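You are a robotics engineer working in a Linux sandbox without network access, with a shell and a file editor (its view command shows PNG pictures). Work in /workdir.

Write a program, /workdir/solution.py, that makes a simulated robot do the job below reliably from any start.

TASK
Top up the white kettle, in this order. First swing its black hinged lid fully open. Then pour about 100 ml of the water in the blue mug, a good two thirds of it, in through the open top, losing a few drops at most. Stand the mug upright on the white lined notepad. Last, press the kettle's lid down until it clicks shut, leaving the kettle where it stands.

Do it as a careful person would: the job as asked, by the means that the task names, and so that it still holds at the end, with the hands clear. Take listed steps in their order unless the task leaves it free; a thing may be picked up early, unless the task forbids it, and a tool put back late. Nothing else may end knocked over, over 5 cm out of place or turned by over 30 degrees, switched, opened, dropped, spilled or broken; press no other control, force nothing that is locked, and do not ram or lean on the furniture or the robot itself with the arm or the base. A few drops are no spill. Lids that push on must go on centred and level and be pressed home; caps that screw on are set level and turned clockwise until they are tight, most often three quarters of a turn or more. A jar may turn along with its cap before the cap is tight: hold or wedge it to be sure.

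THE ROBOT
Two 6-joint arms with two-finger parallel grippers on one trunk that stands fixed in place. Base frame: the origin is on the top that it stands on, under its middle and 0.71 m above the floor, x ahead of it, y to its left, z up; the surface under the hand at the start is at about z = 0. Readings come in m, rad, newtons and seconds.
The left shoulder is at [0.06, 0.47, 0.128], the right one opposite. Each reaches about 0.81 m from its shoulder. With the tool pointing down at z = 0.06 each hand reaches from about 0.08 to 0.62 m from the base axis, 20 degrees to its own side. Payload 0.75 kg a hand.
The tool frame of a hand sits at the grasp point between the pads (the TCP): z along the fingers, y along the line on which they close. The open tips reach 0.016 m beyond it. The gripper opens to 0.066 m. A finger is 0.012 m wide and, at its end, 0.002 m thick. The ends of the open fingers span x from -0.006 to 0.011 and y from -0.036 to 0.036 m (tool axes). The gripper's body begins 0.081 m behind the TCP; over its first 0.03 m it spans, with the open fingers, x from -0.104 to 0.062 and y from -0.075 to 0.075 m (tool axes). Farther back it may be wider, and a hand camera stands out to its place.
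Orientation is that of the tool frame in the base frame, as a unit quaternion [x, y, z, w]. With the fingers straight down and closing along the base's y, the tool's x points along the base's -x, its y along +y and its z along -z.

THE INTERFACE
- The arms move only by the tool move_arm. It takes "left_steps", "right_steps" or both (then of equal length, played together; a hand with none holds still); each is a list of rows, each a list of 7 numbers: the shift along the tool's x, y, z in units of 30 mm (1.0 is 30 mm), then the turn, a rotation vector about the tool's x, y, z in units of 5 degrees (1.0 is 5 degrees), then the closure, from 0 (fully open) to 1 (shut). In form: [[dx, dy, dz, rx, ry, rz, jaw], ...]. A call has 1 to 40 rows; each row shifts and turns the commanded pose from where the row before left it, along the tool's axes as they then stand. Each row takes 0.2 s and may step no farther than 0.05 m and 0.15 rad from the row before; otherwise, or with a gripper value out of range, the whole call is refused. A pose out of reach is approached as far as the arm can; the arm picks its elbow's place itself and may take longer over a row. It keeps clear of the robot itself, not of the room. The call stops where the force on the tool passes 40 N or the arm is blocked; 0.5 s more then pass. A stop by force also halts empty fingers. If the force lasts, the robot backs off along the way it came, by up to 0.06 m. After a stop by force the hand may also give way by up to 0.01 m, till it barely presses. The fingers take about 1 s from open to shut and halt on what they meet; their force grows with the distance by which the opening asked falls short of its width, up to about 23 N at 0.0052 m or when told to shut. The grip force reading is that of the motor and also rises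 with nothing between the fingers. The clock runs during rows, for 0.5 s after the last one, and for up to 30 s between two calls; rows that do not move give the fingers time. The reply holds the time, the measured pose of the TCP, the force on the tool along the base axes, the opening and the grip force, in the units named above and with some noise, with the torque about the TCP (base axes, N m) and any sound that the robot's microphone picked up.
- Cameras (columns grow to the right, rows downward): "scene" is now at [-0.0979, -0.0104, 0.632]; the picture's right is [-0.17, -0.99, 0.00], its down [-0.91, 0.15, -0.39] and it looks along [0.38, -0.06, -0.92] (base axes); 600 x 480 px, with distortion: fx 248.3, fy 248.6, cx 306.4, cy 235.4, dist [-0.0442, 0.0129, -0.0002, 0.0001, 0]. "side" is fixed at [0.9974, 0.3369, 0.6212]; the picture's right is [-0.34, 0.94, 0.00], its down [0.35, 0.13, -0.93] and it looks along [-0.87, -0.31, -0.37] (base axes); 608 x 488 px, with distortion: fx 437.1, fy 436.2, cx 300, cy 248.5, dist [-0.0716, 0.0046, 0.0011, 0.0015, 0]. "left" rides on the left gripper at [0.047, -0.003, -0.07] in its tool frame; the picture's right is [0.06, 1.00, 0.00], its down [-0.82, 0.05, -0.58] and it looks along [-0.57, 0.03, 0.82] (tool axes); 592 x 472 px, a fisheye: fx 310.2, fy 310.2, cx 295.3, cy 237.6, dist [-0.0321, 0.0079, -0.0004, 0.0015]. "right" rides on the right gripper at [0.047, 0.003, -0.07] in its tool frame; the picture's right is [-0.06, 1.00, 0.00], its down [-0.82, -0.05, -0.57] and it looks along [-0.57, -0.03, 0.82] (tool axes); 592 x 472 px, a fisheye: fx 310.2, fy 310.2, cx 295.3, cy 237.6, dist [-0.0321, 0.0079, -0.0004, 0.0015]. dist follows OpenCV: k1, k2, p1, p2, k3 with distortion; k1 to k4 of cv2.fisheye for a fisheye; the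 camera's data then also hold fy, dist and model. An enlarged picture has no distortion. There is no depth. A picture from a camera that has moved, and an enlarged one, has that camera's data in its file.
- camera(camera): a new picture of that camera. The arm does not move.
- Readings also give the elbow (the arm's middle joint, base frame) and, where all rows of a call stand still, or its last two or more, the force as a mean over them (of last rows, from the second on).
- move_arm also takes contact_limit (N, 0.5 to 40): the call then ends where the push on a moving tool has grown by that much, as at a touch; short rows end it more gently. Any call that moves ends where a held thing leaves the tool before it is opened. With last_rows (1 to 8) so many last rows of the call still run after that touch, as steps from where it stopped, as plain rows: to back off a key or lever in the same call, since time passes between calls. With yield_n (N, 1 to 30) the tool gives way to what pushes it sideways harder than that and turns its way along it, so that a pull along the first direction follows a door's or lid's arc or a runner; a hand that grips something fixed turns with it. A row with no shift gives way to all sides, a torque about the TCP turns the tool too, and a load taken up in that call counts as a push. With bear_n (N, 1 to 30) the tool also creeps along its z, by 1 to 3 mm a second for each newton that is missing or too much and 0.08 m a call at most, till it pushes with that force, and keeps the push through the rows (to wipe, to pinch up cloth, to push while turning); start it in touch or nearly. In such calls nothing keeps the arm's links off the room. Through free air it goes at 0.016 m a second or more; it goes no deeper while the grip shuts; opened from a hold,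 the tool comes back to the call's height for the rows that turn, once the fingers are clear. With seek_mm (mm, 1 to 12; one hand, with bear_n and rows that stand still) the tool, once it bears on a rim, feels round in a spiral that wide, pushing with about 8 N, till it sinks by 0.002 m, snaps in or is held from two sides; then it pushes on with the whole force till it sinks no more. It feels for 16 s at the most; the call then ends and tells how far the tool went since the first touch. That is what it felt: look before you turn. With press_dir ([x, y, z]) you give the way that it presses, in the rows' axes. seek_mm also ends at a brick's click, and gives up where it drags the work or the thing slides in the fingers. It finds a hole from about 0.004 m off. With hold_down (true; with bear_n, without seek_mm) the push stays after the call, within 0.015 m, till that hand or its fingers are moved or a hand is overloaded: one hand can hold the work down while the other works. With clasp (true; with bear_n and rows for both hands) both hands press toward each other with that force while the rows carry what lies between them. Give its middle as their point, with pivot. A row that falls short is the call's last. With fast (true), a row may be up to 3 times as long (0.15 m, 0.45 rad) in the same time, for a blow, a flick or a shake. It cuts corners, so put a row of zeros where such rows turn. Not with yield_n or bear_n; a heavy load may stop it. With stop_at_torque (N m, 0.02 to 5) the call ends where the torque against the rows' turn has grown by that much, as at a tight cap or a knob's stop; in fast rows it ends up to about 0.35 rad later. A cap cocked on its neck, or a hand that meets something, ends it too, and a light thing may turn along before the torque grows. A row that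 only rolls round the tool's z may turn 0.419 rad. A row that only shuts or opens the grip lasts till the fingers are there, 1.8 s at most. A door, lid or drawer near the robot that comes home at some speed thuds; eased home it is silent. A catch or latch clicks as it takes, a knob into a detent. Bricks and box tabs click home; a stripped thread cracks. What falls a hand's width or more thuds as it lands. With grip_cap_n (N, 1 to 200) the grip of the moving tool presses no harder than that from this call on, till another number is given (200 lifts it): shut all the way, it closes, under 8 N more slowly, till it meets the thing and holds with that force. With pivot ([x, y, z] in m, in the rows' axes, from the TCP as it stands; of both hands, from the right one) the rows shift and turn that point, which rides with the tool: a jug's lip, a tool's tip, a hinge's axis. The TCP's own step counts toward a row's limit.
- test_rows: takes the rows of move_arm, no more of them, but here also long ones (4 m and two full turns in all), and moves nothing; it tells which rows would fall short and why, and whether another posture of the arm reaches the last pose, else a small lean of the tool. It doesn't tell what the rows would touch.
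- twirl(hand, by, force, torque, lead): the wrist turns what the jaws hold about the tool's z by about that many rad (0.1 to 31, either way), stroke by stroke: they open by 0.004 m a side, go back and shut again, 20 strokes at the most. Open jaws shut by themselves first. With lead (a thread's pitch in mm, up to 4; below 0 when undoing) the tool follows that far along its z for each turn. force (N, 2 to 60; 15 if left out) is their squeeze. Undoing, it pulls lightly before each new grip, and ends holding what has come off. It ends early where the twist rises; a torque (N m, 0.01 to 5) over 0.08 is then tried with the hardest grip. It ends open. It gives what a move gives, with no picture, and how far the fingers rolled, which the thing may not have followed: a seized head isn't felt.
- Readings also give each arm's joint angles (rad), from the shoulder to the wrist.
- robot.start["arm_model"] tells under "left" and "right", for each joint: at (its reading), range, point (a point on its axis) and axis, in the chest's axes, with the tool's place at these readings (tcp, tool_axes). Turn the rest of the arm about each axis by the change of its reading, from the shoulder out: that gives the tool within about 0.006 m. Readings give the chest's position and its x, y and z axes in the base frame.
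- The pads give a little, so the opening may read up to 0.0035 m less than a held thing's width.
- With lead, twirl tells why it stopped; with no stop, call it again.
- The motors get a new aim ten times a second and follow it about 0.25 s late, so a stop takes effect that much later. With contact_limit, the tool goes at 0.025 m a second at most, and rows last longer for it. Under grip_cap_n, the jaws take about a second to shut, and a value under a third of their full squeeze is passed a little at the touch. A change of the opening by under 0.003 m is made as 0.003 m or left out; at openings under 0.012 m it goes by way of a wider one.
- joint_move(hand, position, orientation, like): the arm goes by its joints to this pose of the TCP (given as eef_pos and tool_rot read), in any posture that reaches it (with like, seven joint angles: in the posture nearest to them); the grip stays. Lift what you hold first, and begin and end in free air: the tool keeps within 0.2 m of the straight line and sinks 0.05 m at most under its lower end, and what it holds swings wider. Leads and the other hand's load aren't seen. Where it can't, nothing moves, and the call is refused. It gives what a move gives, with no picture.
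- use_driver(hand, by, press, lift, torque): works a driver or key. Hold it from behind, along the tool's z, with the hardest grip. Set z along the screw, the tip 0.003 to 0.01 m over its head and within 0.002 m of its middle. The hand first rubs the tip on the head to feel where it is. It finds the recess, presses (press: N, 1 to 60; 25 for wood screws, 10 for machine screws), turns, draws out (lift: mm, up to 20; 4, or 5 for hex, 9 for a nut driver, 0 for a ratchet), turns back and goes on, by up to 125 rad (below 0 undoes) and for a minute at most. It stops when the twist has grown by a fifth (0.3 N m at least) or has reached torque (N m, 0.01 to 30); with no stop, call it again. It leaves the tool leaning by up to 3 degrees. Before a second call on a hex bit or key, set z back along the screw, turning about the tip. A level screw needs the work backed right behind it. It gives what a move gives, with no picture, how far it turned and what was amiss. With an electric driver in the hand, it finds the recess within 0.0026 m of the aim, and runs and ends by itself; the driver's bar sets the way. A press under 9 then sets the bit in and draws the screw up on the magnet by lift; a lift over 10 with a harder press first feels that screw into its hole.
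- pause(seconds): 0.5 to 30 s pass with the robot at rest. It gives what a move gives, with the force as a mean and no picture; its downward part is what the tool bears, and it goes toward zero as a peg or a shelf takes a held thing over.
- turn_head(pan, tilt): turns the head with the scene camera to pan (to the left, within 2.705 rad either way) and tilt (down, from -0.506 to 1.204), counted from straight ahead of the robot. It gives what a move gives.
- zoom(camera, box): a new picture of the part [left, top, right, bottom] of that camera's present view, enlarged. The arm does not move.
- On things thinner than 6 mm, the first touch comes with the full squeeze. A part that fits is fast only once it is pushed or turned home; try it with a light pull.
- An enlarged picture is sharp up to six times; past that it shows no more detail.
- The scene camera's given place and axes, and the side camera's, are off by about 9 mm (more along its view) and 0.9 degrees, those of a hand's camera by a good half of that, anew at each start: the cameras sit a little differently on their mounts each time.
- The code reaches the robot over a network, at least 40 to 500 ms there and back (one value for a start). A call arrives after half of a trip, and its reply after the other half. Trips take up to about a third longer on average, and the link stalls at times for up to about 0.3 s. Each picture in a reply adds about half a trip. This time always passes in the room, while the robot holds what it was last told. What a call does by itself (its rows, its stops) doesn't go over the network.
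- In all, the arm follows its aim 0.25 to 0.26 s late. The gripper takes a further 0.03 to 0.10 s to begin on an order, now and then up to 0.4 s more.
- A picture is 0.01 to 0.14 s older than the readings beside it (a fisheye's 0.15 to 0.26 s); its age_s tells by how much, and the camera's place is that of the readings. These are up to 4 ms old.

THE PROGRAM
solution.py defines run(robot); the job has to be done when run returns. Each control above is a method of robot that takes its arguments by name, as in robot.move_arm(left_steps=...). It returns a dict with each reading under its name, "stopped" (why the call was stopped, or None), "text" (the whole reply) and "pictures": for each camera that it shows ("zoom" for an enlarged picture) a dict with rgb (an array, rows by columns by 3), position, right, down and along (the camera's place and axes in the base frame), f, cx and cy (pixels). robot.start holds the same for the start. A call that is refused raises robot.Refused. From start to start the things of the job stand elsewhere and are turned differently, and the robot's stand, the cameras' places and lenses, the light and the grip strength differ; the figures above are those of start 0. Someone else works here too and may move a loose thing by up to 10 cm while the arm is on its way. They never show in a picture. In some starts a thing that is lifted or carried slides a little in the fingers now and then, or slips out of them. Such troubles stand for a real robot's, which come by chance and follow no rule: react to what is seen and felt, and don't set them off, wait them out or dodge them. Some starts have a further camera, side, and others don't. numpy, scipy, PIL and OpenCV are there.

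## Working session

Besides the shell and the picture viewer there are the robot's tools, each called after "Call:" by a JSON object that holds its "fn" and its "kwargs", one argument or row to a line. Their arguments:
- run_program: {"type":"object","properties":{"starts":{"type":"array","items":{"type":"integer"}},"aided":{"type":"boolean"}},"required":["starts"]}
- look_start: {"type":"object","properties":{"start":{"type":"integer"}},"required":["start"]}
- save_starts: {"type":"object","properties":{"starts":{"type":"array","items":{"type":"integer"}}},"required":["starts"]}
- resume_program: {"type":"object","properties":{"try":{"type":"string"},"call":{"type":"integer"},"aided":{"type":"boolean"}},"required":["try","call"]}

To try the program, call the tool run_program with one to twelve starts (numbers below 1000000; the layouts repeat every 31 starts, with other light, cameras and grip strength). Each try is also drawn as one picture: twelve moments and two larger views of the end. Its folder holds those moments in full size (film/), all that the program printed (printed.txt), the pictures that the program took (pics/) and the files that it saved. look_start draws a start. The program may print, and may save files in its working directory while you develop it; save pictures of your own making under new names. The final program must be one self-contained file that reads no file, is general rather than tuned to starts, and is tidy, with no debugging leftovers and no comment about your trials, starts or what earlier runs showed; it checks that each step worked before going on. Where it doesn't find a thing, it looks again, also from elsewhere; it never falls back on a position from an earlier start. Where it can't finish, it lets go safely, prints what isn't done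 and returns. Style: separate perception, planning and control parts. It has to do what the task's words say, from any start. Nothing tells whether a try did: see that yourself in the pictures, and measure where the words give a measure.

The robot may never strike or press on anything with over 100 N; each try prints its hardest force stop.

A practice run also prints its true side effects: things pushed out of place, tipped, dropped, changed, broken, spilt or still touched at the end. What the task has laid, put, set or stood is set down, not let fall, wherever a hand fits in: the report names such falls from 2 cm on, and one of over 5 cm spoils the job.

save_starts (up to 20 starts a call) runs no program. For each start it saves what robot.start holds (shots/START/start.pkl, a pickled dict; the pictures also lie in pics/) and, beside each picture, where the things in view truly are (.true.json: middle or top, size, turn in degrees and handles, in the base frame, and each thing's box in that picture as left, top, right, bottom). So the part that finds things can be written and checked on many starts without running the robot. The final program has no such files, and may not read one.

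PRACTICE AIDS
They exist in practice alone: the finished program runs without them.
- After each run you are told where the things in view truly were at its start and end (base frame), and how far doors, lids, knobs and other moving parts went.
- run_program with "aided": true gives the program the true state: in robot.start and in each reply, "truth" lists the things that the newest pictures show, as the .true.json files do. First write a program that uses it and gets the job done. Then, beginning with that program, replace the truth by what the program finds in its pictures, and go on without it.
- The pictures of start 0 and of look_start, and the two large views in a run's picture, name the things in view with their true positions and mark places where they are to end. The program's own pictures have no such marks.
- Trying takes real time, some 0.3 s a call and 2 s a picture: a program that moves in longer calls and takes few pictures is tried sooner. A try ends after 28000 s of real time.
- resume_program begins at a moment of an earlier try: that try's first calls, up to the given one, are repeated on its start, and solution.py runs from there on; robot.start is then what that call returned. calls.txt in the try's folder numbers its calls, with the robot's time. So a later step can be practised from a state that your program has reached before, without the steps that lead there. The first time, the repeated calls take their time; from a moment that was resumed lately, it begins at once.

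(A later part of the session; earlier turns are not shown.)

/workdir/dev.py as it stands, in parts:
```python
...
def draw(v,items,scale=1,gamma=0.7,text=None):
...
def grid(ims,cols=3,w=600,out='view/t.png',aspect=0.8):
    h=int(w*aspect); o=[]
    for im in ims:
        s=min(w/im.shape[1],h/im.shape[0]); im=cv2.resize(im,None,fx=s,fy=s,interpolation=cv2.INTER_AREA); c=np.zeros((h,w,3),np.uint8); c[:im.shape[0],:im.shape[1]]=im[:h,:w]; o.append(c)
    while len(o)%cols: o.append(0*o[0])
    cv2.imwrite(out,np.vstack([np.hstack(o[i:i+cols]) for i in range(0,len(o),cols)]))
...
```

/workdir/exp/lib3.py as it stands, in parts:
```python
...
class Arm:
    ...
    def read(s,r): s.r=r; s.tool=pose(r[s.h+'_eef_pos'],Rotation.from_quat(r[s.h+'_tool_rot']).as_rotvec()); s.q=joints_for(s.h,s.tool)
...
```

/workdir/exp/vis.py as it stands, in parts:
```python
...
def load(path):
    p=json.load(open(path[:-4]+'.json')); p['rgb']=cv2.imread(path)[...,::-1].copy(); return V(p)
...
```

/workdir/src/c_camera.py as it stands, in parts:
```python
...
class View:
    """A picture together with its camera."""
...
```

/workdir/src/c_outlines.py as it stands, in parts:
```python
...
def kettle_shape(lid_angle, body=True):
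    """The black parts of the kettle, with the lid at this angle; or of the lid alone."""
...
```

```bash
cd /workdir; cat src/h_job.py exp/devhook.py dev.py load.py
```

```text
# =====================================================================================
# The job
# =====================================================================================

WANTED = 100.0  # ml
LAGGING_TILT = 1.5 * DEG  # the flow dies down a little before the water is level with the lip
WORK_AREA = spots_round(np.array([0.25, -0.08, 0]), 0.52)
HEAD_AIMS = [(-0.3, 1.12), (-0.8, 1.2), (0.3, 1.0)]


class Job:
    def __init__(self, robot):
        self.survey = Survey(robot.start)
        self.eyes = Eyes(robot, self.survey)
        self.arms = {hand: Arm(robot, self.survey, hand) for hand in HANDS}
        self.vantages = {hand: [] for hand in HANDS}
        self.ways_out = {}  # for each hand that is close to something, the pose to back out to
        self.water_at_first = self.water = None
        self.lagging_tilt = LAGGING_TILT
        for hand in HANDS:
            self.survey.observe_fingers(self.survey.view(hand, robot.start["pictures"][hand]))

    # ----- keeping track of things -----

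    def room(self, hand, other_at_rest=False):
        survey, other = self.survey, self.arms[HANDS[hand == "left"]]
        known = {name: survey.place(name) for name in survey.anchors}
        return Room(known.get("kettle"), survey.lid, None if survey.holder == hand else known.get("mug"),
                    rods_of(other.shoulder, REST if other_at_rest else other.joints))

    def seek(self, view, name):
        """Seeks a thing in a picture: near where it was, and then anywhere."""
        survey, areas = self.survey, [WORK_AREA]
        if name in survey.anchors:
            areas.insert(0, spots_round(survey.place(name)[:3, 3], 0.14))
        lids = [survey.lid, LID_OPEN * (survey.lid < 0.5)] if name == "kettle" else [survey.lid]
        return any(survey.find(view, name, spots, lids) for spots in areas)

    def locate(self, name, view):
        """Finds a thing anew with the scene camera, or else from other head poses and with the hands."""
        if self.seek(view, name):
            self.survey.observe(self.eyes.close_up(name), name)
            return
        if any(self.seek(self.eyes.turn_head(*aim), name) for aim in HEAD_AIMS):
            return
        for arm in self.arms.values():
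            overlook = vantage(arm.shoulder, self.survey.mount(arm.hand), np.array([0.25, 0, 0.2]) + 0.3 * arm.shoulder * Y,
                               REST, self.room(arm.hand).but(floor=0.31))
            if overlook is not None and not arm.holds_mug:
                self.use(arm).travel(overlook, self.room(arm.hand))
                if self.seek(self.eyes.look(arm.hand), name):
                    return
        raise Hitch(f"the {name} is not to be seen")

    def take_stock(self):
        """Gets the hands out of the way and makes sure of where everything is."""
        for arm in self.arms.values():
            self.back_out(arm)
        if self.survey.holder:
            self.check_grip(self.arms[self.survey.holder], must_hold=False)
        view = self.eyes.look("scene") if self.survey.anchors else self.eyes.turn_head(*HEAD_AIMS[0])
        for name in ("kettle", "mug", "pad"):
            if name == "mug" and self.survey.holder:
                continue
            if name not in self.survey.anchors or not self.survey.observe(self.eyes.close_up(name), name):
                if name in self.survey.anchors and not self.seek(view, name):
                    for arm in self.arms.values():
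                        self.park(arm)
                    view = self.eyes.look("scene")
                self.locate(name, view)

    def confirm(self, name, *cameras):
        """Makes sure that a thing is where it is supposed to be, and returns the picture that shows it."""
        for camera in cameras:
            view = self.eyes.close_up(name) if camera == "scene" else self.eyes.look(camera)
            if self.survey.observe(view, name) or self.survey.observe_loosely(view, name):
                return view
        raise Hitch(f"the {name} is not where it was")

    def view_from(self, arm, name, posture):
        """Takes a hand's camera to a new vantage of a thing. Tells whether there was one."""
        room, target = self.room(arm.hand), carry(self.survey.place(name), MIDDLE[name])
        joints = vantage(arm.shoulder, self.survey.mount(arm.hand), target, posture, room, self.vantages[arm.hand][-3:])
        if joints is not None:
            arm.gap = OPEN
            arm.travel(joints, room)
            self.vantages[arm.hand].append(joints)
        return joints is not None

    def study_kettle(self, arm, tools):
        """Looks at the kettle from near these poses of the tool, which also shows up the arm's errors there."""
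        for tool in tools:
            if self.view_from(arm, "kettle", joints_for(arm.shoulder, tool)):
                self.confirm("kettle", arm.hand, "scene")

    # ----- coming and going -----

    def back_out(self, arm):
        if arm.hand in self.ways_out:
            if not arm.holds_mug and arm.gap < AJAR:
                arm.set_fingers(AJAR)
            for tool in self.ways_out.pop(arm.hand):
                arm.slide(tool, SLOW)

    def park(self, arm):
        self.back_out(arm)
        if not arm.holds_mug and np.abs(arm.joints - REST).max() > 0.15:
            arm.travel(REST, self.room(arm.hand))

    def use(self, arm):
        for other in self.arms.values():
            if other is not arm:
                self.park(other)
        return arm

    def close_in(self, arm, name, grasp):
        """Brings the open fingers to grasp(the thing's pose), looking at it again on the way."""
        survey = self.survey
        arm.gap = AJAR
        arm.travel(joints_for(arm.shoulder, backed_off(grasp(survey.place(name)))), self.room(arm.hand))
        for way in (0.045, 0.0):
            self.confirm(name, arm.hand, "scene")
            goal = grasp(survey.place(name))
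            self.ways_out[arm.hand] = [backed_off(goal)]
            arm.slide(backed_off(goal, way + 0.004), SLOW)
        arm.settle(goal)

    # ----- the lid -----

    def take_knob(self):
        """Picks an arm and a swing, and pinches the lid's knob."""
        def plan(hand):
            return plan_swing(self.arms[hand].shoulder, self.room(hand, other_at_rest=True))

        scores = {hand: plan(hand)[0] + 0.2 * bool(self.vantages[hand]) for hand in HANDS}
        arm = self.use(self.arms[max(scores, key=scores.get)])
        survey, swing = self.survey, plan(arm.hand)[1]
        if np.isfinite(scores[arm.hand]):
            ends = [LID_OPEN - survey.lid, survey.lid][len(self.vantages[arm.hand]) >= 2:]
            self.study_kettle(arm, [backed_off(swing.tool(survey.place("kettle"), angle)) for angle in ends])
        score, swing = plan(arm.hand)
        if not np.isfinite(score):
            raise Hitch("no hand reaches the lid's knob")
        self.close_in(arm, "kettle", lambda kettle: swing.tool(kettle, survey.lid))
        if not 0.015 < arm.set_fingers(0, force=12) < 0.03:
            raise Hitch("the fingers missed the lid's knob")
        return arm, swing

    def swing_lid(self, arm, swing, angle):
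        survey = self.survey
        kettle, first = survey.place("kettle"), survey.lid
        try:
            arm.follow(swing.tool(kettle, np.linspace(first, angle, 15)[1:]), (0.006, 0.05), touching=True)
        finally:
            survey.lid = np.clip(angle, 0, LID_OPEN)
            self.ways_out[arm.hand] = [backed_off(arm.tool)]

    def leave_knob(self, arm):
        """Lets go of the knob, and returns the angle at which the lid then stands."""
        self.survey.loosen("kettle", on_table(0.005, 3))
        self.back_out(arm)
        self.confirm("kettle", arm.hand, "scene")
        if self.view_from(arm, "kettle", arm.joints):
            return lid_angle_seen(self.confirm("kettle", arm.hand, "scene"), self.survey.place("kettle"))
        self.park(arm)
        return lid_angle_seen(self.confirm("kettle", "scene"), self.survey.place("kettle"))

    def open_lid(self):
        arm, swing = self.take_knob()
        self.swing_lid(arm, swing, LID_OPEN + 1.5 * DEG)
        angle = self.leave_knob(arm)
        if angle < LID_OPEN - 4.5 * DEG:
            self.survey.lid = angle
            raise Hitch("the lid is not fully open")

    def shut_lid(self):
        arm, swing = self.take_knob()
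        kettle, clicks = self.survey.place("kettle"), arm.clicks
        self.swing_lid(arm, swing, 2 * DEG)
        for angle in np.arange(-1, -14, -2) * DEG:
            if arm.clicks == clicks:
                arm.follow(pose(0.075 * angle * Z) @ swing.tool(kettle, 0.0), CREEPING, touching=True)
        self.survey.lid = 0.0
        angle = self.leave_knob(arm)
        if angle > 3 * DEG or arm.clicks == clicks:
            raise Hitch("the lid has not clicked shut")

    # ----- the mug -----

    def check_grip(self, arm, must_hold=True):
        """Sees how the mug sits in the fingers now, and returns the picture."""
        survey = self.survey
        survey.loosen("mug", spread_of(0.001, 1))
        view = self.eyes.look(arm.hand)
        if survey.gap[arm.hand] > 0.0015:
            for spread in (spread_of(0, 0), spread_of(0.008, 8)):
                survey.loosen("mug", spread)
                if survey.observe(view, "mug"):
                    return view
        survey.leave_mug(0.0)
        arm.set_fingers(AJAR)
        if must_hold:
            raise Hitch("the mug is not in the fingers")
        return view

    def take_mug(self, arm, rate):
        """Lifts the mug by the grip that is best to take and that rate() likes best for what follows."""
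        survey = self.survey

        def best_grip():
            score = standing_merit(arm.shoulder, survey.place("mug"), GRIPS, self.room(arm.hand)) + rate()
            score -= 0.03 * np.abs(joints_for(arm.shoulder, survey.place("mug") @ GRIPS)[:, 5])
            if not np.isfinite(score.max()):
                raise Hitch(f"the {arm.hand} hand has no good grip on the mug")
            return GRIPS[np.argmax(score)]

        if self.view_from(arm, "mug", joints_for(arm.shoulder, survey.place("mug") @ backed_off(best_grip(), 0.15))):
            if not survey.find(self.eyes.look(arm.hand), "mug", spots_round(survey.place("mug")[:3, 3], 0.035)):
                self.confirm("mug", "scene")
        grip = best_grip()
        self.close_in(arm, "mug", lambda mug: mug @ grip)
        if not 0.0015 < arm.set_fingers(0) < 0.012:
            raise Hitch("the fingers missed the mug's wall")
        stand = survey.place("mug")
        survey.take_mug(arm.hand)
        self.check_grip(arm)
        self.ways_out[arm.hand] = [pose(LIFT * Z) @ stand @ survey.grip()]
        self.back_out(arm)
        self.check_grip(arm)

    def stand_merit(self, arm, mugs):
        """Rates poses for setting down the held mug."""
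        grip = self.survey.grip()
        turn = np.abs(joints_for(arm.shoulder, mugs @ grip)[:, 5] - arm.joints[5])
        return standing_merit(arm.shoulder, mugs, grip, self.room(arm.hand)) - 0.05 * turn

    def set_down(self, arm, stand, check=None):
        """Stands the held mug at stand(), which check() may correct on the way, and lets go."""
        survey = self.survey
        arm.travel(joints_for(arm.shoulder, pose(LIFT * Z) @ stand() @ survey.grip()), self.room(arm.hand))
        self.check_grip(arm)
        if check:
            check()
        goal = stand() @ survey.grip()
        self.ways_out[arm.hand] = [pose(LIFT * Z) @ goal]
        arm.slide(pose(0.02 * Z) @ goal, SLOW)
        arm.slide(pose(0.008 * Z) @ goal, CREEPING)
        for height in np.arange(0.003, -0.02, -0.003):
            arm.follow(pose(height * Z) @ goal, CREEPING, touching=True)
            if arm.tool[2, 3] - goal[2, 3] - height > 0.0035:
                break
        else:
            raise Hitch("the mug has found nothing to stand on")
        survey.leave_mug(stand()[2, 3])
        self.ways_out[arm.hand] = [backed_off(arm.tool)]
        self.back_out(arm)
        self.confirm("mug", arm.hand, "scene")

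    def bare_stands(self):
        """Poses for the mug on bare table that both arms reach, the roomiest first."""
        view, survey = self.eyes.look("scene"), self.survey
        room = self.room("left", other_at_rest=True).but(mug=None, floor=None)
        spots = spots_round(np.array([0.2, 0, 0]), 0.25, 0.02)
        spots = spots[np.max([radius_of(spots - arm.shoulder) for arm in self.arms.values()], 0) < 0.57]
        survey.mask(view, "table")
        score = np.minimum(room.gaps(spots + 0.06 * Z), 0.11) - 0.03 * clutter_on(view, spots)
        return free_stands(spots[np.argsort(-score)[:10]], room, 0.02)

    def pass_mug(self, giver, taker, rate):
        """One arm stands the mug where the other has a grip on it that rate() likes."""
        if not giver.holds_mug:
            self.park(taker)
            self.take_mug(giver, lambda: 0.0)
        stands = self.bare_stands()
        score = (standing_merit(taker.shoulder, stands[:, None], GRIPS, self.room(taker.hand, other_at_rest=True)) + rate()).max(1, initial=-np.inf)
        score += self.stand_merit(giver, stands)
        if not np.isfinite(score.max(initial=-np.inf)):
            raise Hitch("there is no spot for the mug that both hands reach")
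        self.set_down(giver, lambda: stands[np.argmax(score)])

    def fetch_mug(self, rate_for, prepare):
        """Gets the mug into the hand that can best use it, by rate_for(arm), and returns that arm."""
        survey = self.survey
        rates = {hand: rate_for(arm) for hand, arm in self.arms.items()}
        direct = {hand: (standing_merit(arm.shoulder, survey.place("mug"), GRIPS, self.room(hand, other_at_rest=True)) + rates[hand]).max()
                  if not survey.holder else -np.inf for hand, arm in self.arms.items()}
        hand = max(HANDS, key=lambda hand: max(direct[hand], rates[hand].max() + 1.5))
        if not np.isfinite(rates[hand].max()):
            raise Hitch("neither arm reaches there with the mug")
        arm = self.arms[hand]
        if not np.isfinite(direct[hand]):
            self.pass_mug(self.arms[survey.holder or HANDS[hand == "left"]], arm, lambda: rates[hand])
        prepare(self.use(arm))
        self.take_mug(arm, lambda: rate_for(arm))
        return arm

    # ----- the pour -----

    def ready_tilt(self):
        """A tilt at which nothing flows yet."""
        return min(tilt_holding(self.water or 150) - 7 * DEG, 50 * DEG)

    def pour_plan(self, arm, grip):
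        return plan_pour(arm.shoulder, grip, self.room(arm.hand, other_at_rest=True), self.ready_tilt())

    def gauge(self, arm):
        """Measures the water in the held mug, which is first set upright."""
        survey = self.survey
        for turn in (0, 25, -50):
            mug = survey.place("mug")
            arm.settle(standing(mug, mug[2, 3]) @ spin(Z, turn * DEG) @ survey.grip(), within=0.01)
            water = water_seen(self.check_grip(arm), survey.place("mug"))
            if water is not None:
                return water
        raise Hitch("the water in the mug is not to be seen")

    def tip(self, arm, pour, last_tilt):
        """Tips the mug over the kettle's mouth as far as last_tilt, and back."""
        survey, ready = self.survey, self.ready_tilt()

        def tool(tilt):
            return pour.mug(survey.place("kettle"), tilt) @ survey.grip()

        entry = plan_entry(arm.shoulder, tool(ready), self.room(arm.hand), arm.tool_balls())
        arm.travel(entry, self.room(arm.hand))
        self.confirm("kettle", "scene", arm.hand)
        self.check_grip(arm)
        self.ways_out[arm.hand] = [arm.tool]
        arm.slide(tool(ready), CREEPING)
        arm.settle(tool(ready), within=0.003)
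        self.ways_out[arm.hand].insert(0, arm.tool)
        first = tilt_holding(self.water) - 2 * DEG
        for stage, tilt in enumerate(np.linspace(first, last_tilt, max(int((last_tilt - first) / (2.5 * DEG)), 1) + 1)):
            arm.follow(tool(np.linspace(tilt_of(survey.place("mug")), tilt, 4)[1:]), (0.004, 0.012))
            if stage % 3 == 0:
                self.check_grip(arm)
        self.check_grip(arm)
        arm.settle(tool(last_tilt), within=0.004)
        arm.send(np.zeros((12, 6)))
        reached = tilt_of(survey.place("mug"))
        arm.follow(tool(np.linspace(reached, ready, 8)[1:]), SLOW)
        arm.send(np.zeros((4, 6)))
        self.back_out(arm)
        return reached

    def pour_water(self):
        survey = self.survey

        def study(arm):
            scores, pours = zip(*[self.pour_plan(arm, grip) for grip in GRIPS])
            best = np.argmax(scores)
            tilts = np.array([self.ready_tilt(), 70 * DEG])[len(self.vantages[arm.hand]) >= 2:]
            self.study_kettle(arm, pours[best].mug(survey.place("kettle"), tilts) @ GRIPS[best])

        arm = self.arms.get(survey.holder)
        if arm is None or not np.isfinite(self.pour_plan(arm, survey.grip())[0]):
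            arm = self.fetch_mug(lambda arm: np.array([self.pour_plan(arm, grip)[0] for grip in GRIPS]), study)
            self.upright = arm.joints
        for _ in range(4):
            arm.travel(self.upright, self.room(arm.hand))
            self.water = self.gauge(arm)
            if self.water_at_first is None:
                self.water_at_first, reached = self.water, None
            rest = max(self.water_at_first - WANTED, 15.0)
            if self.water < rest + 8:
                print(f"poured about {self.water_at_first - self.water:.0f} of {self.water_at_first:.0f} ml")
                return
            if reached is not None:
                self.lagging_tilt = np.clip(reached - tilt_holding(self.water), 0, 8 * DEG)
            score, pour = self.pour_plan(arm, survey.grip())
            if not np.isfinite(score):
                raise Hitch("the kettle's mouth is out of reach with this grip")
            reached = self.tip(arm, pour, tilt_holding(rest) + self.lagging_tilt)
        raise Hitch("too little water has left the mug")

    # ----- the pad -----

    def pad_stands(self):
        spots = carry(self.survey.place("pad"), combinations([-0.03, 0, 0.03], [-0.012, 0, 0.012], [PAD_SIZE[2]]).T)
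        stands = free_stands(spots, self.room("right", other_at_rest=True).but(other=None), 0.015)
        return stands, -20 * radius_of(stands[:, :3, 3] - self.survey.place("pad")[:3, 3])

    def mug_on_pad(self):
        foot = carry(inverse(self.survey.place("pad")), self.survey.place("mug")[:3, 3])
        return not self.survey.holder and (np.abs(foot[:2]) < PAD_SIZE[:2] / 2 - 0.036).all()

    def stand_mug(self):
        survey = self.survey
        self.confirm("pad", "scene")
        if self.mug_on_pad():
            return

        def rate(arm):
            stands, central = self.pad_stands()
            room = self.room(arm.hand, other_at_rest=True)
            return (standing_merit(arm.shoulder, stands, GRIPS[:, None], room) + central).max(1, initial=-np.inf)

        arm = self.arms.get(survey.holder)
        if arm is None or not np.isfinite(self.stand_merit(arm, self.pad_stands()[0])).any():
            arm = self.fetch_mug(rate, lambda arm: None)
        stands, central = self.pad_stands()
        on_pad = inverse(survey.place("pad")) @ stands[np.argmax(self.stand_merit(arm, stands) + central)]
        self.set_down(arm, lambda: survey.place("pad") @ on_pad, lambda: self.confirm("pad", "scene", arm.hand))
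        self.confirm("pad", arm.hand, "scene")
        if not self.mug_on_pad():
            raise Hitch("the mug does not stand on the pad")

    # ----- the whole -----

    def clear_away(self):
        for arm in self.arms.values():
            self.park(arm)

    def let_go(self):
        """Stands a mug that is still held on the table, and takes the hands away."""
        for arm in self.arms.values():
            self.back_out(arm)
            if arm.holds_mug:
                stands = np.r_[self.pad_stands()[0], self.bare_stands()]
                self.set_down(arm, lambda: stands[np.argmax(self.stand_merit(arm, stands))])
        self.clear_away()


def attempt(job, step, tries=5):
    """Runs a step, taking stock anew after each hitch. Tells whether it got done."""
    for number in range(tries):
        try:
            if number:
                job.take_stock()
            step()
            return True
        except Hitch as hitch:
            print(f"{step.__name__}: {hitch}")
    return False


def run(robot):
    job = Job(robot)
    steps = [("find the things", job.take_stock), ("open the lid", job.open_lid), ("pour the water", job.pour_water),
             ("stand the mug on the pad", job.stand_mug), ("shut the lid", job.shut_lid), ("clear the hands", job.clear_away)]
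    for number, (_, step) in enumerate(steps):
        if not attempt(job, step):
            attempt(job, job.let_go, tries=2)
            print("Not done: " + ", ".join(name for name, _ in steps[number:]))
            return
    print("Done.")


# ---------------- development hook ----------------
import time as _time, pickle as _pickle
_LOG=[]; _T={}; _CLOCK=[0]; np.set_printoptions(suppress=True,linewidth=200)
def _fmt(d): return np.round(np.r_[d[:3]*1000,np.degrees(d[3:])],1)
class _Proxy:
    def __init__(s,r): s._r=r; s.start=r.start; s.Refused=r.Refused; s.n=0
    def __getattr__(s,k):
        def f(**kw):
            r=getattr(s._r,k)(**kw); s.n+=1; _CLOCK[0]=r.get('clock',_CLOCK[0]); _T['n']=s.n
            if r.get('pictures'): _T['truth']={t['name']:t for t in r.get('truth') or []}; _T['pic']=list(r['pictures'].values())[0]
            for l in r['text'].splitlines():
                if l.startswith('heard') or 'short' in l or 'stopped' in l: print('     !',s.n,l[:200])
            return r
        return f
def _wrap(cls,name,post):
    f=getattr(cls,name)
    def g(s,*a,**k):
        out=f(s,*a,**k); post(s,out,*a,**k); return out
    setattr(cls,name,g)
def _obs(S,ok,view,name):
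    f=S.last; T=_T.get('truth',{}); o=''; P=S.place(name)
    t=T.get({'pad':'scribble pad'}.get(name,name))
    if t:
        o=f"err {np.round((carry(P,{'mug':[0.019,0,0.0475],'kettle':[0.028,0,0.098],'pad':[0,0,0.005]}[name])-t['centre'])*1000,1)} tilt {tilt_of(P)/DEG:.1f}/{t['tilt']}"
        if name=='kettle' and 'kettle lid' in T: o+=f" yaw {wrap(bearing(P[:3,0])-t['yaw']*DEG)/DEG:.1f} lid {T['kettle lid']['now']} at {t['centre'][:2]} {t['yaw']}"
    if name=='mug' and S.holder: g=S.grip(); o+=f" grip r{radius_of(g[:3,3])*1000:.1f} z{g[2,3]*1000:.1f} lean{(np.pi-tilt_of(g))/DEG:.1f}"
    print(f"  {_T.get('n',0)} t{_CLOCK[0]:.0f} {view.name} {name} {'ok' if ok else 'NO'} {f.share:.2f} n{f.count} h{f.handle_share if f.handle_share is None else round(f.handle_share,2)} {o}")
    _LOG.append(dict(n=_T.get('n',0),cam=view.name,name=name,ok=ok,pose=view.pose,place=P,fit=f.pose,lid=S.lid,hidden=np.packbits(view.hidden>0),pic={k:v for k,v in _T.get('pic',{}).items()},truth=T,holder=S.holder,gap=dict(S.gap)))
_wrap(Survey,'observe',_obs)
def _mv(A,out,way,pace,touching=False):
    d=difference(tool_at(A.shoulder,np.reshape(way,(-1,6))[-1]),A.tool)
    if VERBOSE or np.linalg.norm(d[:3])>0.008: print(f"    {_T['n']} mv {A.hand[0]} {pace[0]} {'T' if touching else ''} {_fmt(d)}")
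_wrap(Arm,'move',_mv)
_wrap(Arm,'set_fingers',lambda A,out,*a,**k:print('    fingers',A.hand,a,out))
for _n in ('water_seen','lid_angle_seen'):
    def _mk(f,n):
        def g(*a):
            o=f(*a); print('   ',n,o if n[0]=='w' else o/DEG); return o
        return g
    globals()[_n]=_mk(globals()[_n],_n)
def _announce(name):
    f=getattr(Job,name)
    def g(s,*a,**k):
        extra=''
        if name=='swing_lid': extra=str({k:round(v/DEG) for k,v in vars(a[1]).items()})
        if name=='tip': p=a[1]; extra=f'lip {wrap(p.lip)/DEG:.0f} askew {wrap(p.lip-bearing(s.survey.grip()[:3,3])-np.pi)/DEG:.0f} way {p.way/DEG:.0f} {p.short} {p.aside} to {a[2]/DEG:.1f}'
        print(f"== {name} {a[0].hand if a and isinstance(a[0],Arm) else ''} {extra} cpu {_time.process_time():.0f}"); o=f(s,*a,**k)
        if name=='tip': print('   reached',round(o/DEG,2),'holds',round(water_below(MUG_HEIGHT,o),1))
        return o
    g.__name__=name; setattr(Job,name,g)
for _n in 'take_stock open_lid pour_water stand_mug shut_lid take_mug pass_mug set_down tip swing_lid let_go'.split(): _announce(_n)
_run=run
VERBOSE=True
def run(robot):
    try: _run(_Proxy(robot))
    finally:
        print('clock',_CLOCK[0],'cpu',_time.process_time()); _pickle.dump(_LOG,open('log.pkl','wb'))
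import json,pickle,glob,os,sys,time
def pic(path):
    p=json.load(open(path[:-4]+'.json')); p['rgb']=cv2.imread(path)[...,::-1].copy(); return p
def draw(v,items,scale=1,gamma=0.7,text=None):
    im=(255*(v.rgb[...,::-1]/255.)**gamma).astype(np.uint8); im[v.hidden>0,2]=np.minimum(im[v.hidden>0,2].astype(int)+35,255); im=cv2.resize(im,None,fx=scale,fy=scale,interpolation=cv2.INTER_CUBIC)
    for i,P in enumerate(items):
        if isinstance(P,tuple): P=carry(P[1],edges_for(v,*P).point)
        uv=v.project(P) if np.shape(P)[-1]==3 else P
        for u in (np.reshape(uv,(-1,2))+0.5)*scale-0.5:
            if np.all(np.abs(u)<5000): cv2.circle(im,(int(u[0]*16),int(u[1]*16)),18,[(0,255,255),(0,0,255),(0,255,0),(255,0,255),(255,255,0)][i%5],-1,cv2.LINE_AA,4)
    if text: cv2.putText(im,text,(5,22),0,0.7,(0,255,0),2)
    return im
def grid(ims,cols=3,w=600,out='view/t.png',aspect=0.8):
    h=int(w*aspect); o=[]
    for im in ims:
        s=min(w/im.shape[1],h/im.shape[0]); im=cv2.resize(im,None,fx=s,fy=s,interpolation=cv2.INTER_AREA); c=np.zeros((h,w,3),np.uint8); c[:im.shape[0],:im.shape[1]]=im[:h,:w]; o.append(c)
    while len(o)%cols: o.append(0*o[0])
    cv2.imwrite(out,np.vstack([np.hstack(o[i:i+cols]) for i in range(0,len(o),cols)]))
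def mug_truth(t):
    a=np.radians(t['yaw']); c=np.array(t['centre'])-0.019*heading(a); return pose([c[0],c[1],max(0,t['foot_top_z'][0])],Z*a)
def kettle_truth(T):
    L=T['kettle lid']; k=T['kettle']; a=np.radians(k['yaw'])
    c=(np.array(L['pivot'])-0.0585*heading(a)+np.array(k['centre'])-0.028*heading(a))/2
    return pose([c[0],c[1],0],Z*a)
def pad_truth(t): return pose([t['centre'][0],t['centre'][1],0],Z*np.radians(t['yaw']))
def shot_truth(s):
    T={}
    for f in glob.glob(f'shots/{s}/pics/*.true.json'):
        for t in json.load(open(f))['things']: T.setdefault(t['name'],t)
    return T
def fmt(d): return np.round(np.r_[d[:3]*1000,np.degrees(d[3:])],1)
np.set_printoptions(suppress=True,linewidth=200)
STARTS=[s for s in range(34) if s not in (3,8,29)]
import glob as _g
for _f in sorted(_g.glob('/workdir/src/*.py'))+['/workdir/dev.py']: exec(compile(open(_f).read(),_f,'exec'))
```

Call:
{"fn": "run_program", "kwargs": {
  "starts": [0],
  "aided": true
}}

```text
start 0: the program ran to its end; ended at 206 s after 81 calls; force stops 0; side effects: mug tipped; spilled 138 ml or g; something was spilt; picture: runs/014_start0/film.png
truly, at the start (base frame, m): kettle lid middle [0.209, 0.013, 0.199], turned to -0.0 degrees (shut 0.0, open 82.0); mug middle [0.137, -0.245, 0.048], turned -81.0 degrees; kettle middle [0.206, 0.041, 0.098], turned 97.0 degrees; scribble pad middle [0.319, -0.271, 0.005], turned 72.0 degrees; wooden pen tray middle [0.285, -0.5, 0.012], turned 0.0 degrees; frosted gel pen middle [0.3, 0.431, 0.004], turned -97.0 degrees; grey twin-tip pen middle [0.337, 0.506, 0.004], turned -100.0 degrees; black sign pen middle [0.357, 0.489, 0.005], turned -99.0 degrees; broad pen nib middle [0.276, 0.516, 0.004], turned to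 0.0 degrees (shut 0.0, open 2.0); long double marker cap middle [0.302, 0.533, 0.006], turned 81.0 degrees; peach gel pen middle [0.346, 0.515, 0.005], turned -99.0 degrees; thick black marker middle [0.332, 0.553, 0.008], turned -97.0 degrees; white gel pen middle [0.286, 0.406, 0.004], turned -90.0 degrees; grey twin marker middle [0.324, 0.376, 0.011], turned -88.0 degrees; black double marker middle [0.367, 0.522, 0.005], turned -99.0 degrees; white gel pen cap middle [0.34, 0.406, 0.004], turned -90.0 degrees
truly, at the end (base frame, m): kettle lid middle [0.203, 0.063, 0.256], turned to 82.0 degrees (shut 0.0, open 82.0); mug middle [0.086, -0.313, 0.031], turned -45.0 degrees; kettle middle [0.206, 0.041, 0.098], turned 97.0 degrees; scribble pad middle [0.319, -0.271, 0.005], turned 72.0 degrees; frosted gel pen middle [0.3, 0.431, 0.004], turned -97.0 degrees; black sign pen middle [0.357, 0.489, 0.005], turned -99.0 degrees; grey twin-tip pen middle [0.337, 0.506, 0.004], turned -100.0 degrees; long double marker cap middle [0.302, 0.533, 0.006], turned 81.0 degrees; grey twin marker middle [0.324, 0.376, 0.011], turned -88.0 degrees; peach gel pen middle [0.346, 0.515, 0.005], turned -99.0 degrees; wooden pen tray middle [0.285, -0.5, 0.012], turned 0.0 degrees; white gel pen middle [0.286, 0.406, 0.004], turned -90.0 degrees; white gel pen cap middle [0.34, 0.406, 0.004], turned -90.0 degrees; thick black marker middle [0.332, 0.553, 0.008], turned -97.0 degrees; short grey twin marker cap middle [0.26, 0.374, 0.011], turned 92.0 degrees; black charcoal pencil middle [0.308, 0.391, 0.004], turned -88.0 degrees
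truly, parts that move: kettle lid turns from 0 (shut) to 82 (open) degrees: -0 at the start, -0 to 82 on the way, 82 at the end; broad pen nib turns from 0 (shut) to 2 (open) degrees: 0 at the start, 0 to 0 on the way, 0 at the end; kettle switch turns from 0 (shut) to 14 (open) degrees: -0 at the start, -0 to -0 on the way, 0 at the end; right table drawer slides from 0 (shut) to 280 (open) mm: 0 at the start, 0 to 0 on the way, 0 at the end
4 mv r 0.03  [-0.9 -0.6  4.9  0.2 -0.9  0.3]
  25 t66 right kettle ok 0.66 n83 hNone err [-3.6 -4.5  0. ] tilt 0.0/0 yaw 0.8 lid 82.0 at [0.206, 0.041] 97.0
    26 mv r 0.03  [-0.2 -0.6  0.3  0.3  0.4 -0.3]
  27 t72 right kettle ok 0.88 n133 h1.0 err [-6.  -4.3  0. ] tilt 0.0/0 yaw 0.2 lid 82.0 at [0.206, 0.041] 97.0
== take_mug right  cpu 21
    28 mv r 0.03  [ 1.8  2.3 -2.3 -0.4 -0.2  0. ]
  29 t77 right mug ok 0.86 n111 h0.65 err [-1.1 -7.3 -0.5] tilt 0.0/0
    30 mv r 0.03  [-0.4 -0.4  0.5 -0.2 -0.2  0.3]
  31 t83 right mug ok 0.82 n97 h0.61 err [-0.9 -8.2 -0.5] tilt 0.0/0
    32 mv r 0.01  [ 0.4 -0.9  2.   0.8 -0.1 -0.5]
  33 t85 right mug ok 0.84 n98 h0.5 err [-1.1 -8.3 -0.5] tilt 0.0/0
    34 mv r 0.01  [-0.1  0.7  0.6 -0.3  0.   0.1]
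    35 mv r 0.01  [ 0.1  0.9 -0.3 -0.2 -0.   0.1]
    fingers right (0,) 0.0053
  37 t91 right mug NO 0.76 n62 h0.33 err [-1.1 -8.6 -0.6] tilt 0.2/0 grip r36.5 z77.2 lean0.3
  37 t91 right mug ok 0.67 n48 h0.61 err [-0.6  2.7  7.8] tilt 15.7/0 grip r38.2 z69.0 lean15.8
    38 mv r 0.01  [-1.4 -3.  -4.4 -0.6  0.1 -0.2]
  39 t95 right mug NO 0.50 n35 h0.67 err [-0.5  6.   6. ] tilt 0.5/16 grip r38.2 z69.0 lean15.8
  39 t95 right mug NO 0.62 n21 h0.5 err [-0.5  6.   6. ] tilt 0.5/16 grip r38.2 z69.0 lean15.8
    fingers right (0.04,) 0.0403
pour_water: the mug is not in the fingers
== take_stock   cpu 27
  42 t98 scene kettle ok 0.81 n122 h0.98 err [-6.  -3.9  0. ] tilt 0.0/0 yaw 0.1 lid 82.0 at [0.206, 0.041] 97.0
  43 t98 scene mug NO 0.10 n12 h0.15 err [48.5 55.6 16.5] tilt 0.0/89
    44 mv r 0.03  [-0.8  1.8  2.5  0.5  0.   0.2]
pour_water: the mug is not to be seen
== take_stock   cpu 47
  53 t124 scene kettle ok 0.82 n115 h1.0 err [-3.4  1.2  0. ] tilt 0.0/0 yaw -0.1 lid 82.0 at [0.206, 0.041] 97.0
  54 t124 scene mug NO 0.09 n11 h0.0 err [48.5 55.6 16.5] tilt 0.0/89
pour_water: the mug is not to be seen
== take_stock   cpu 67
  63 t152 scene kettle ok 0.81 n114 h0.98 err [-3.2  1.2  0. ] tilt 0.0/0 yaw -0.1 lid 82.0 at [0.206, 0.041] 97.0
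  64 t152 scene mug NO 0.08 n10 h0.0 err [48.5 55.6 16.5] tilt 0.0/89
pour_water: the mug is not to be seen
== take_stock   cpu 86
  73 t180 scene kettle ok 0.82 n115 h1.0 err [-3.1  1.1  0. ] tilt 0.0/0 yaw -0.1 lid 82.0 at [0.206, 0.041] 97.0
  74 t180 scene mug NO 0.09 n11 h0.0 err [48.5 55.6 16.5] tilt 0.0/89
pour_water: the mug is not to be seen
== let_go   cpu 102
Not done: pour the water, stand the mug on the pad, shut the lid, clear the hands
clock 205.5 cpu 102.386265577
```

```bash
cd /workdir; head -80 runs/014_start0/printed.txt; ls runs/014_start0 runs/014_start0/pics | head -80
```

```text
== take_stock   cpu 1
  2 t2 scene kettle ok 0.98 n99 h1.0 err [-14.5 -16.2   0. ] tilt 0.0/0 yaw 1.6 lid -0.0 at [0.206, 0.041] 97.0
  3 t2 scene kettle ok 0.98 n99 h0.98 err [-14.  -13.7   0. ] tilt 0.0/0 yaw 1.3 lid -0.0 at [0.206, 0.041] 97.0
  3 t2 scene mug ok 0.84 n105 h0.54 err [ -8.1 -12.3  -0.5] tilt 0.0/0
  4 t2 scene mug ok 0.97 n121 h0.85 err [-6.7 -5.4 -0.5] tilt 0.0/0
  4 t2 scene pad ok 1.00 n80 hNone err [-5.5 -2.7  0. ] tilt 0.0/0
  5 t2 scene pad ok 1.00 n80 hNone err [-3.  -5.9  0. ] tilt 0.0/0
== open_lid   cpu 14
    6 mv l 0.03  [-0.6  0.9  4.3 -0.2 -0.9  0. ]
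  7 t21 left kettle ok 0.85 n51 hNone err [-5.8 -7.   0. ] tilt 0.0/0 yaw 0.9 lid -0.0 at [0.206, 0.041] 97.0
    8 mv l 0.03  [-0.1  0.3 -0.5  0.   0.   0.2]
  9 t26 left kettle ok 0.93 n68 h0.95 err [-4.7 -7.2  0. ] tilt 0.0/0 yaw 0.7 lid -0.0 at [0.206, 0.041] 97.0
    10 mv l 0.03  [ 1.4 -3.  -6.   0.8  0.3 -0.1]
  11 t28 left kettle ok 0.90 n56 h0.83 err [-4.4 -7.2  0. ] tilt 0.0/0 yaw 0.6 lid -0.0 at [0.206, 0.041] 97.0
    12 mv l 0.01  [ 0.1  0.2  0.3  0.1 -0.  -0.1]
  13 t30 left kettle ok 0.84 n48 h0.5 err [-4.2 -7.3  0. ] tilt 0.0/0 yaw 0.6 lid -0.0 at [0.206, 0.041] 97.0
    14 mv l 0.01  [-0.4  2.2  5.2 -1.  -0.5  0. ]
    15 mv l 0.01  [-0.2  0.5  0.4  0.   0.1  0.1]
    fingers left (0,) 0.0232
== swing_lid left {'turn': 330, 'shut_lean': 20, 'open_lean': 20} cpu 16
    17 mv l 0.006 T [ 1.7 -1.   1.4 -0.2  0.   0. ]
    fingers left (0.04,) 0.0403
    19 mv l 0.01  [-0.7 -1.2 -1.5  0.   0.4 -0.4]
  20 t48 left kettle ok 0.89 n58 hNone err [-3.6 -5.4  0. ] tilt 0.0/0 yaw 0.8 lid 82.0 at [0.206, 0.041] 97.0
    21 mv l 0.03  [-1.5  1.1 -1.2  0.4 -0.   0.1]
  22 t52 left kettle ok 0.86 n87 h1.0 err [-4.4 -5.5  0. ] tilt 0.0/0 yaw 0.6 lid 82.0 at [0.206, 0.041] 97.0
    lid_angle_seen 84.0
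== pour_water   cpu 16
    23 mv l 0.03  [-1.   0.1  1.4 -0.  -0.2  0. ]
    24 mv r 0.03  [-0.9 -0.6  4.9  0.2 -0.9  0.3]
  25 t66 right kettle ok 0.66 n83 hNone err [-3.6 -4.5  0. ] tilt 0.0/0 yaw 0.8 lid 82.0 at [0.206, 0.041] 97.0
    26 mv r 0.03  [-0.2 -0.6  0.3  0.3  0.4 -0.3]
  27 t72 right kettle ok 0.88 n133 h1.0 err [-6.  -4.3  0. ] tilt 0.0/0 yaw 0.2 lid 82.0 at [0.206, 0.041] 97.0
== take_mug right  cpu 21
    28 mv r 0.03  [ 1.8  2.3 -2.3 -0.4 -0.2  0. ]
  29 t77 right mug ok 0.86 n111 h0.65 err [-1.1 -7.3 -0.5] tilt 0.0/0
    30 mv r 0.03  [-0.4 -0.4  0.5 -0.2 -0.2  0.3]
  31 t83 right mug ok 0.82 n97 h0.61 err [-0.9 -8.2 -0.5] tilt 0.0/0
    32 mv r 0.01  [ 0.4 -0.9  2.   0.8 -0.1 -0.5]
  33 t85 right mug ok 0.84 n98 h0.5 err [-1.1 -8.3 -0.5] tilt 0.0/0
    34 mv r 0.01  [-0.1  0.7  0.6 -0.3  0.   0.1]
    35 mv r 0.01  [ 0.1  0.9 -0.3 -0.2 -0.   0.1]
    fingers right (0,) 0.0053
  37 t91 right mug NO 0.76 n62 h0.33 err [-1.1 -8.6 -0.6] tilt 0.2/0 grip r36.5 z77.2 lean0.3
  37 t91 right mug ok 0.67 n48 h0.61 err [-0.6  2.7  7.8] tilt 15.7/0 grip r38.2 z69.0 lean15.8
    38 mv r 0.01  [-1.4 -3.  -4.4 -0.6  0.1 -0.2]
  39 t95 right mug NO 0.50 n35 h0.67 err [-0.5  6.   6. ] tilt 0.5/16 grip r38.2 z69.0 lean15.8
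  39 t95 right mug NO 0.62 n21 h0.5 err [-0.5  6.   6. ] tilt 0.5/16 grip r38.2 z69.0 lean15.8
    fingers right (0.04,) 0.0403
pour_water: the mug is not in the fingers
== take_stock   cpu 27
  42 t98 scene kettle ok 0.81 n122 h0.98 err [-6.  -3.9  0. ] tilt 0.0/0 yaw 0.1 lid 82.0 at [0.206, 0.041] 97.0
  43 t98 scene mug NO 0.10 n12 h0.15 err [48.5 55.6 16.5] tilt 0.0/89
    44 mv r 0.03  [-0.8  1.8  2.5  0.5  0.   0.2]
pour_water: the mug is not to be seen
== take_stock   cpu 47
  53 t124 scene kettle ok 0.82 n115 h1.0 err [-3.4  1.2  0. ] tilt 0.0/0 yaw -0.1 lid 82.0 at [0.206, 0.041] 97.0
  54 t124 scene mug NO 0.09 n11 h0.0 err [48.5 55.6 16.5] tilt 0.0/89
pour_water: the mug is not to be seen
== take_stock   cpu 67
  63 t152 scene kettle ok 0.81 n114 h0.98 err [-3.2  1.2  0. ] tilt 0.0/0 yaw -0.1 lid 82.0 at [0.206, 0.041] 97.0
  64 t152 scene mug NO 0.08 n10 h0.0 err [48.5 55.6 16.5] tilt 0.0/89
pour_water: the mug is not to be seen
== take_stock   cpu 86
  73 t180 scene kettle ok 0.82 n115 h1.0 err [-3.1  1.1  0. ] tilt 0.0/0 yaw -0.1 lid 82.0 at [0.206, 0.041] 97.0
  74 t180 scene mug NO 0.09 n11 h0.0 err [48.5 55.6 16.5] tilt 0.0/89
pour_water: the mug is not to be seen
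== let_go   cpu 102
Not done: pour the water, stand the mug on the pad, shut the lid, clear the hands
clock 205.5 cpu 102.386265577
runs/014_start0:
calls.txt
film
film.png
log.pkl
pics
printed.txt
solution.py

runs/014_start0/pics:
000_left.json
000_left.png
000_right.json
000_right.png
000_scene.json
000_scene.png
000_side.json
000_side.png
002_scene.json
002_scene.png
003_zoom.json
003_zoom.png
005_zoom.json
005_zoom.png
006_zoom.json
006_zoom.png
010_left.json
010_left.png
012_left.json
012_left.png
015_left.json
015_left.png
017_left.json
017_left.png
026_left.json
026_left.png
029_left.json
029_left.png
034_right.json
034_right.png
037_right.json
037_right.png
040_right.json
040_right.png
043_right.json
043_right.png
045_right.json
045_right.png
050_right.json
050_right.png
053_right.json
053_right.png
055_scene.json
055_scene.png
056_zoom.json
056_zoom.png
057_zoom.json
057_zoom.png
060_scene.json
060_scene.png
062_scene.json
062_scene.png
064_scene.json
064_scene.png
066_scene.json
066_scene.png
067_scene.json
067_scene.png
068_zoom.json
068_zoom.png
069_zoom.json
069_zoom.png
070_scene.json
070_scene.png
072_scene.json
072_scene.png
074_scene.json
074_scene.png
076_scene.json
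076_scene.png
```

View /workdir/runs/014_start0/film.png

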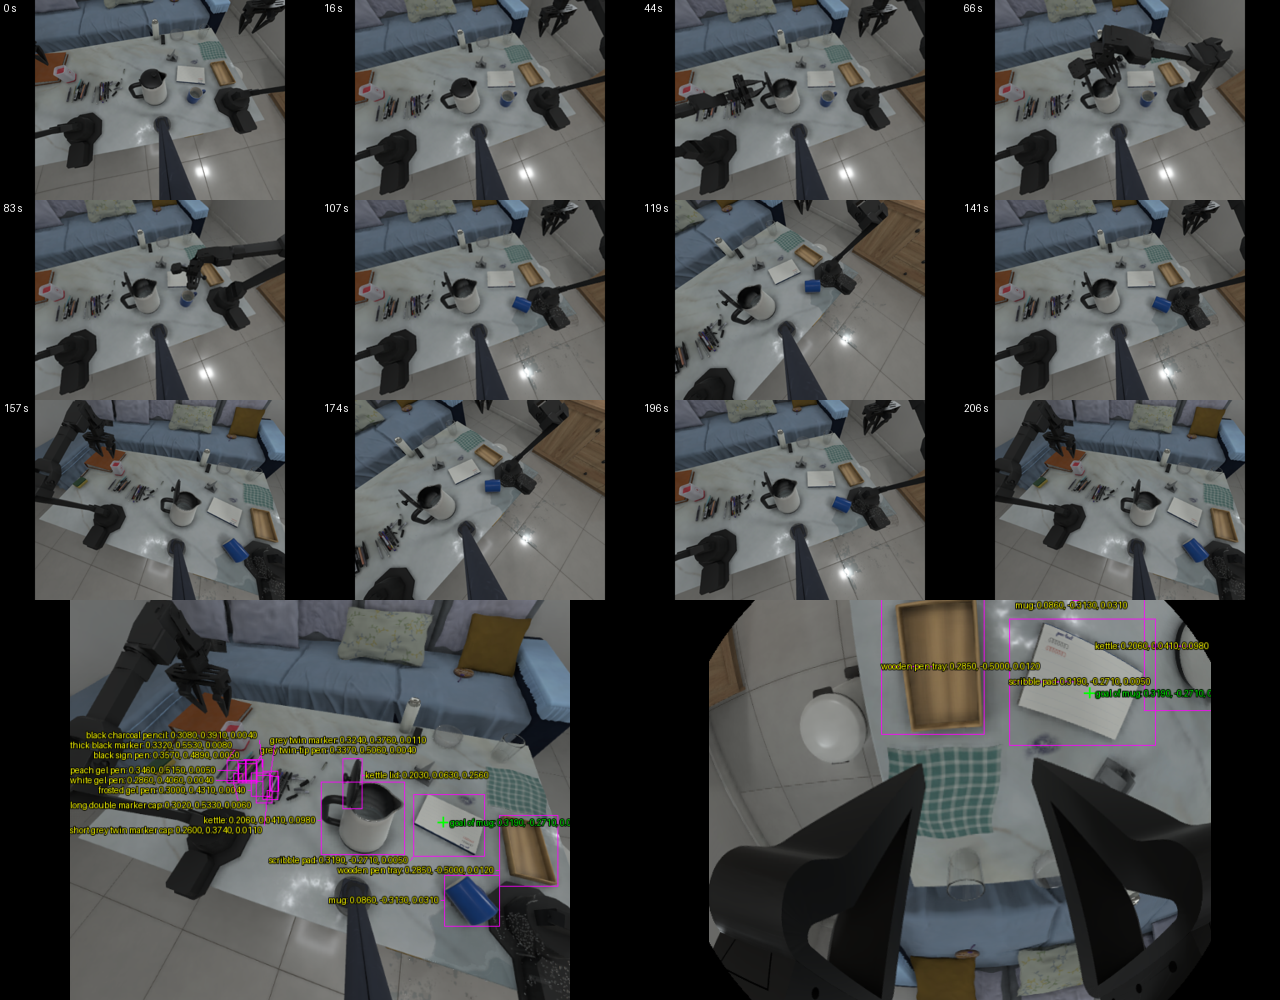

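```bash
cd /workdir; cat > showlog.py <<'EOF'
import sys
exec(open('load.py').read())
run_=sys.argv[1]; L=pickle.load(open(glob.glob(f'runs/{run_}*/log.pkl')[0],'rb'))
sel=[int(a) for a in sys.argv[2].split(',')]; cols=int(sys.argv[3]) if len(sys.argv)>3 else 3; W=int(sys.argv[4]) if len(sys.argv)>4 else 600
ims=[]
for e in L:
    if e['n'] in sel:
        v=View(e['pic']); v.pose=e['pose']; v.hidden=np.unpackbits(e['hidden'])[:v.hidden.size].reshape(v.hidden.shape).astype(np.float32)
        sh={'mug':mug_shape,'pad':pad_shape,'kettle':kettle_shape(e['lid'])}[e['name']]
        ims.append(draw(v,[(sh,e['place'] if e['ok'] else e['fit'])],scale=2,text=f"{e['n']} {e['name']} {e['ok']}"))
grid(ims,cols,W)
EOF
OMP_NUM_THREADS=1 python showlog.py 014 33,37,39 2 900
```

```text
(no output)
```

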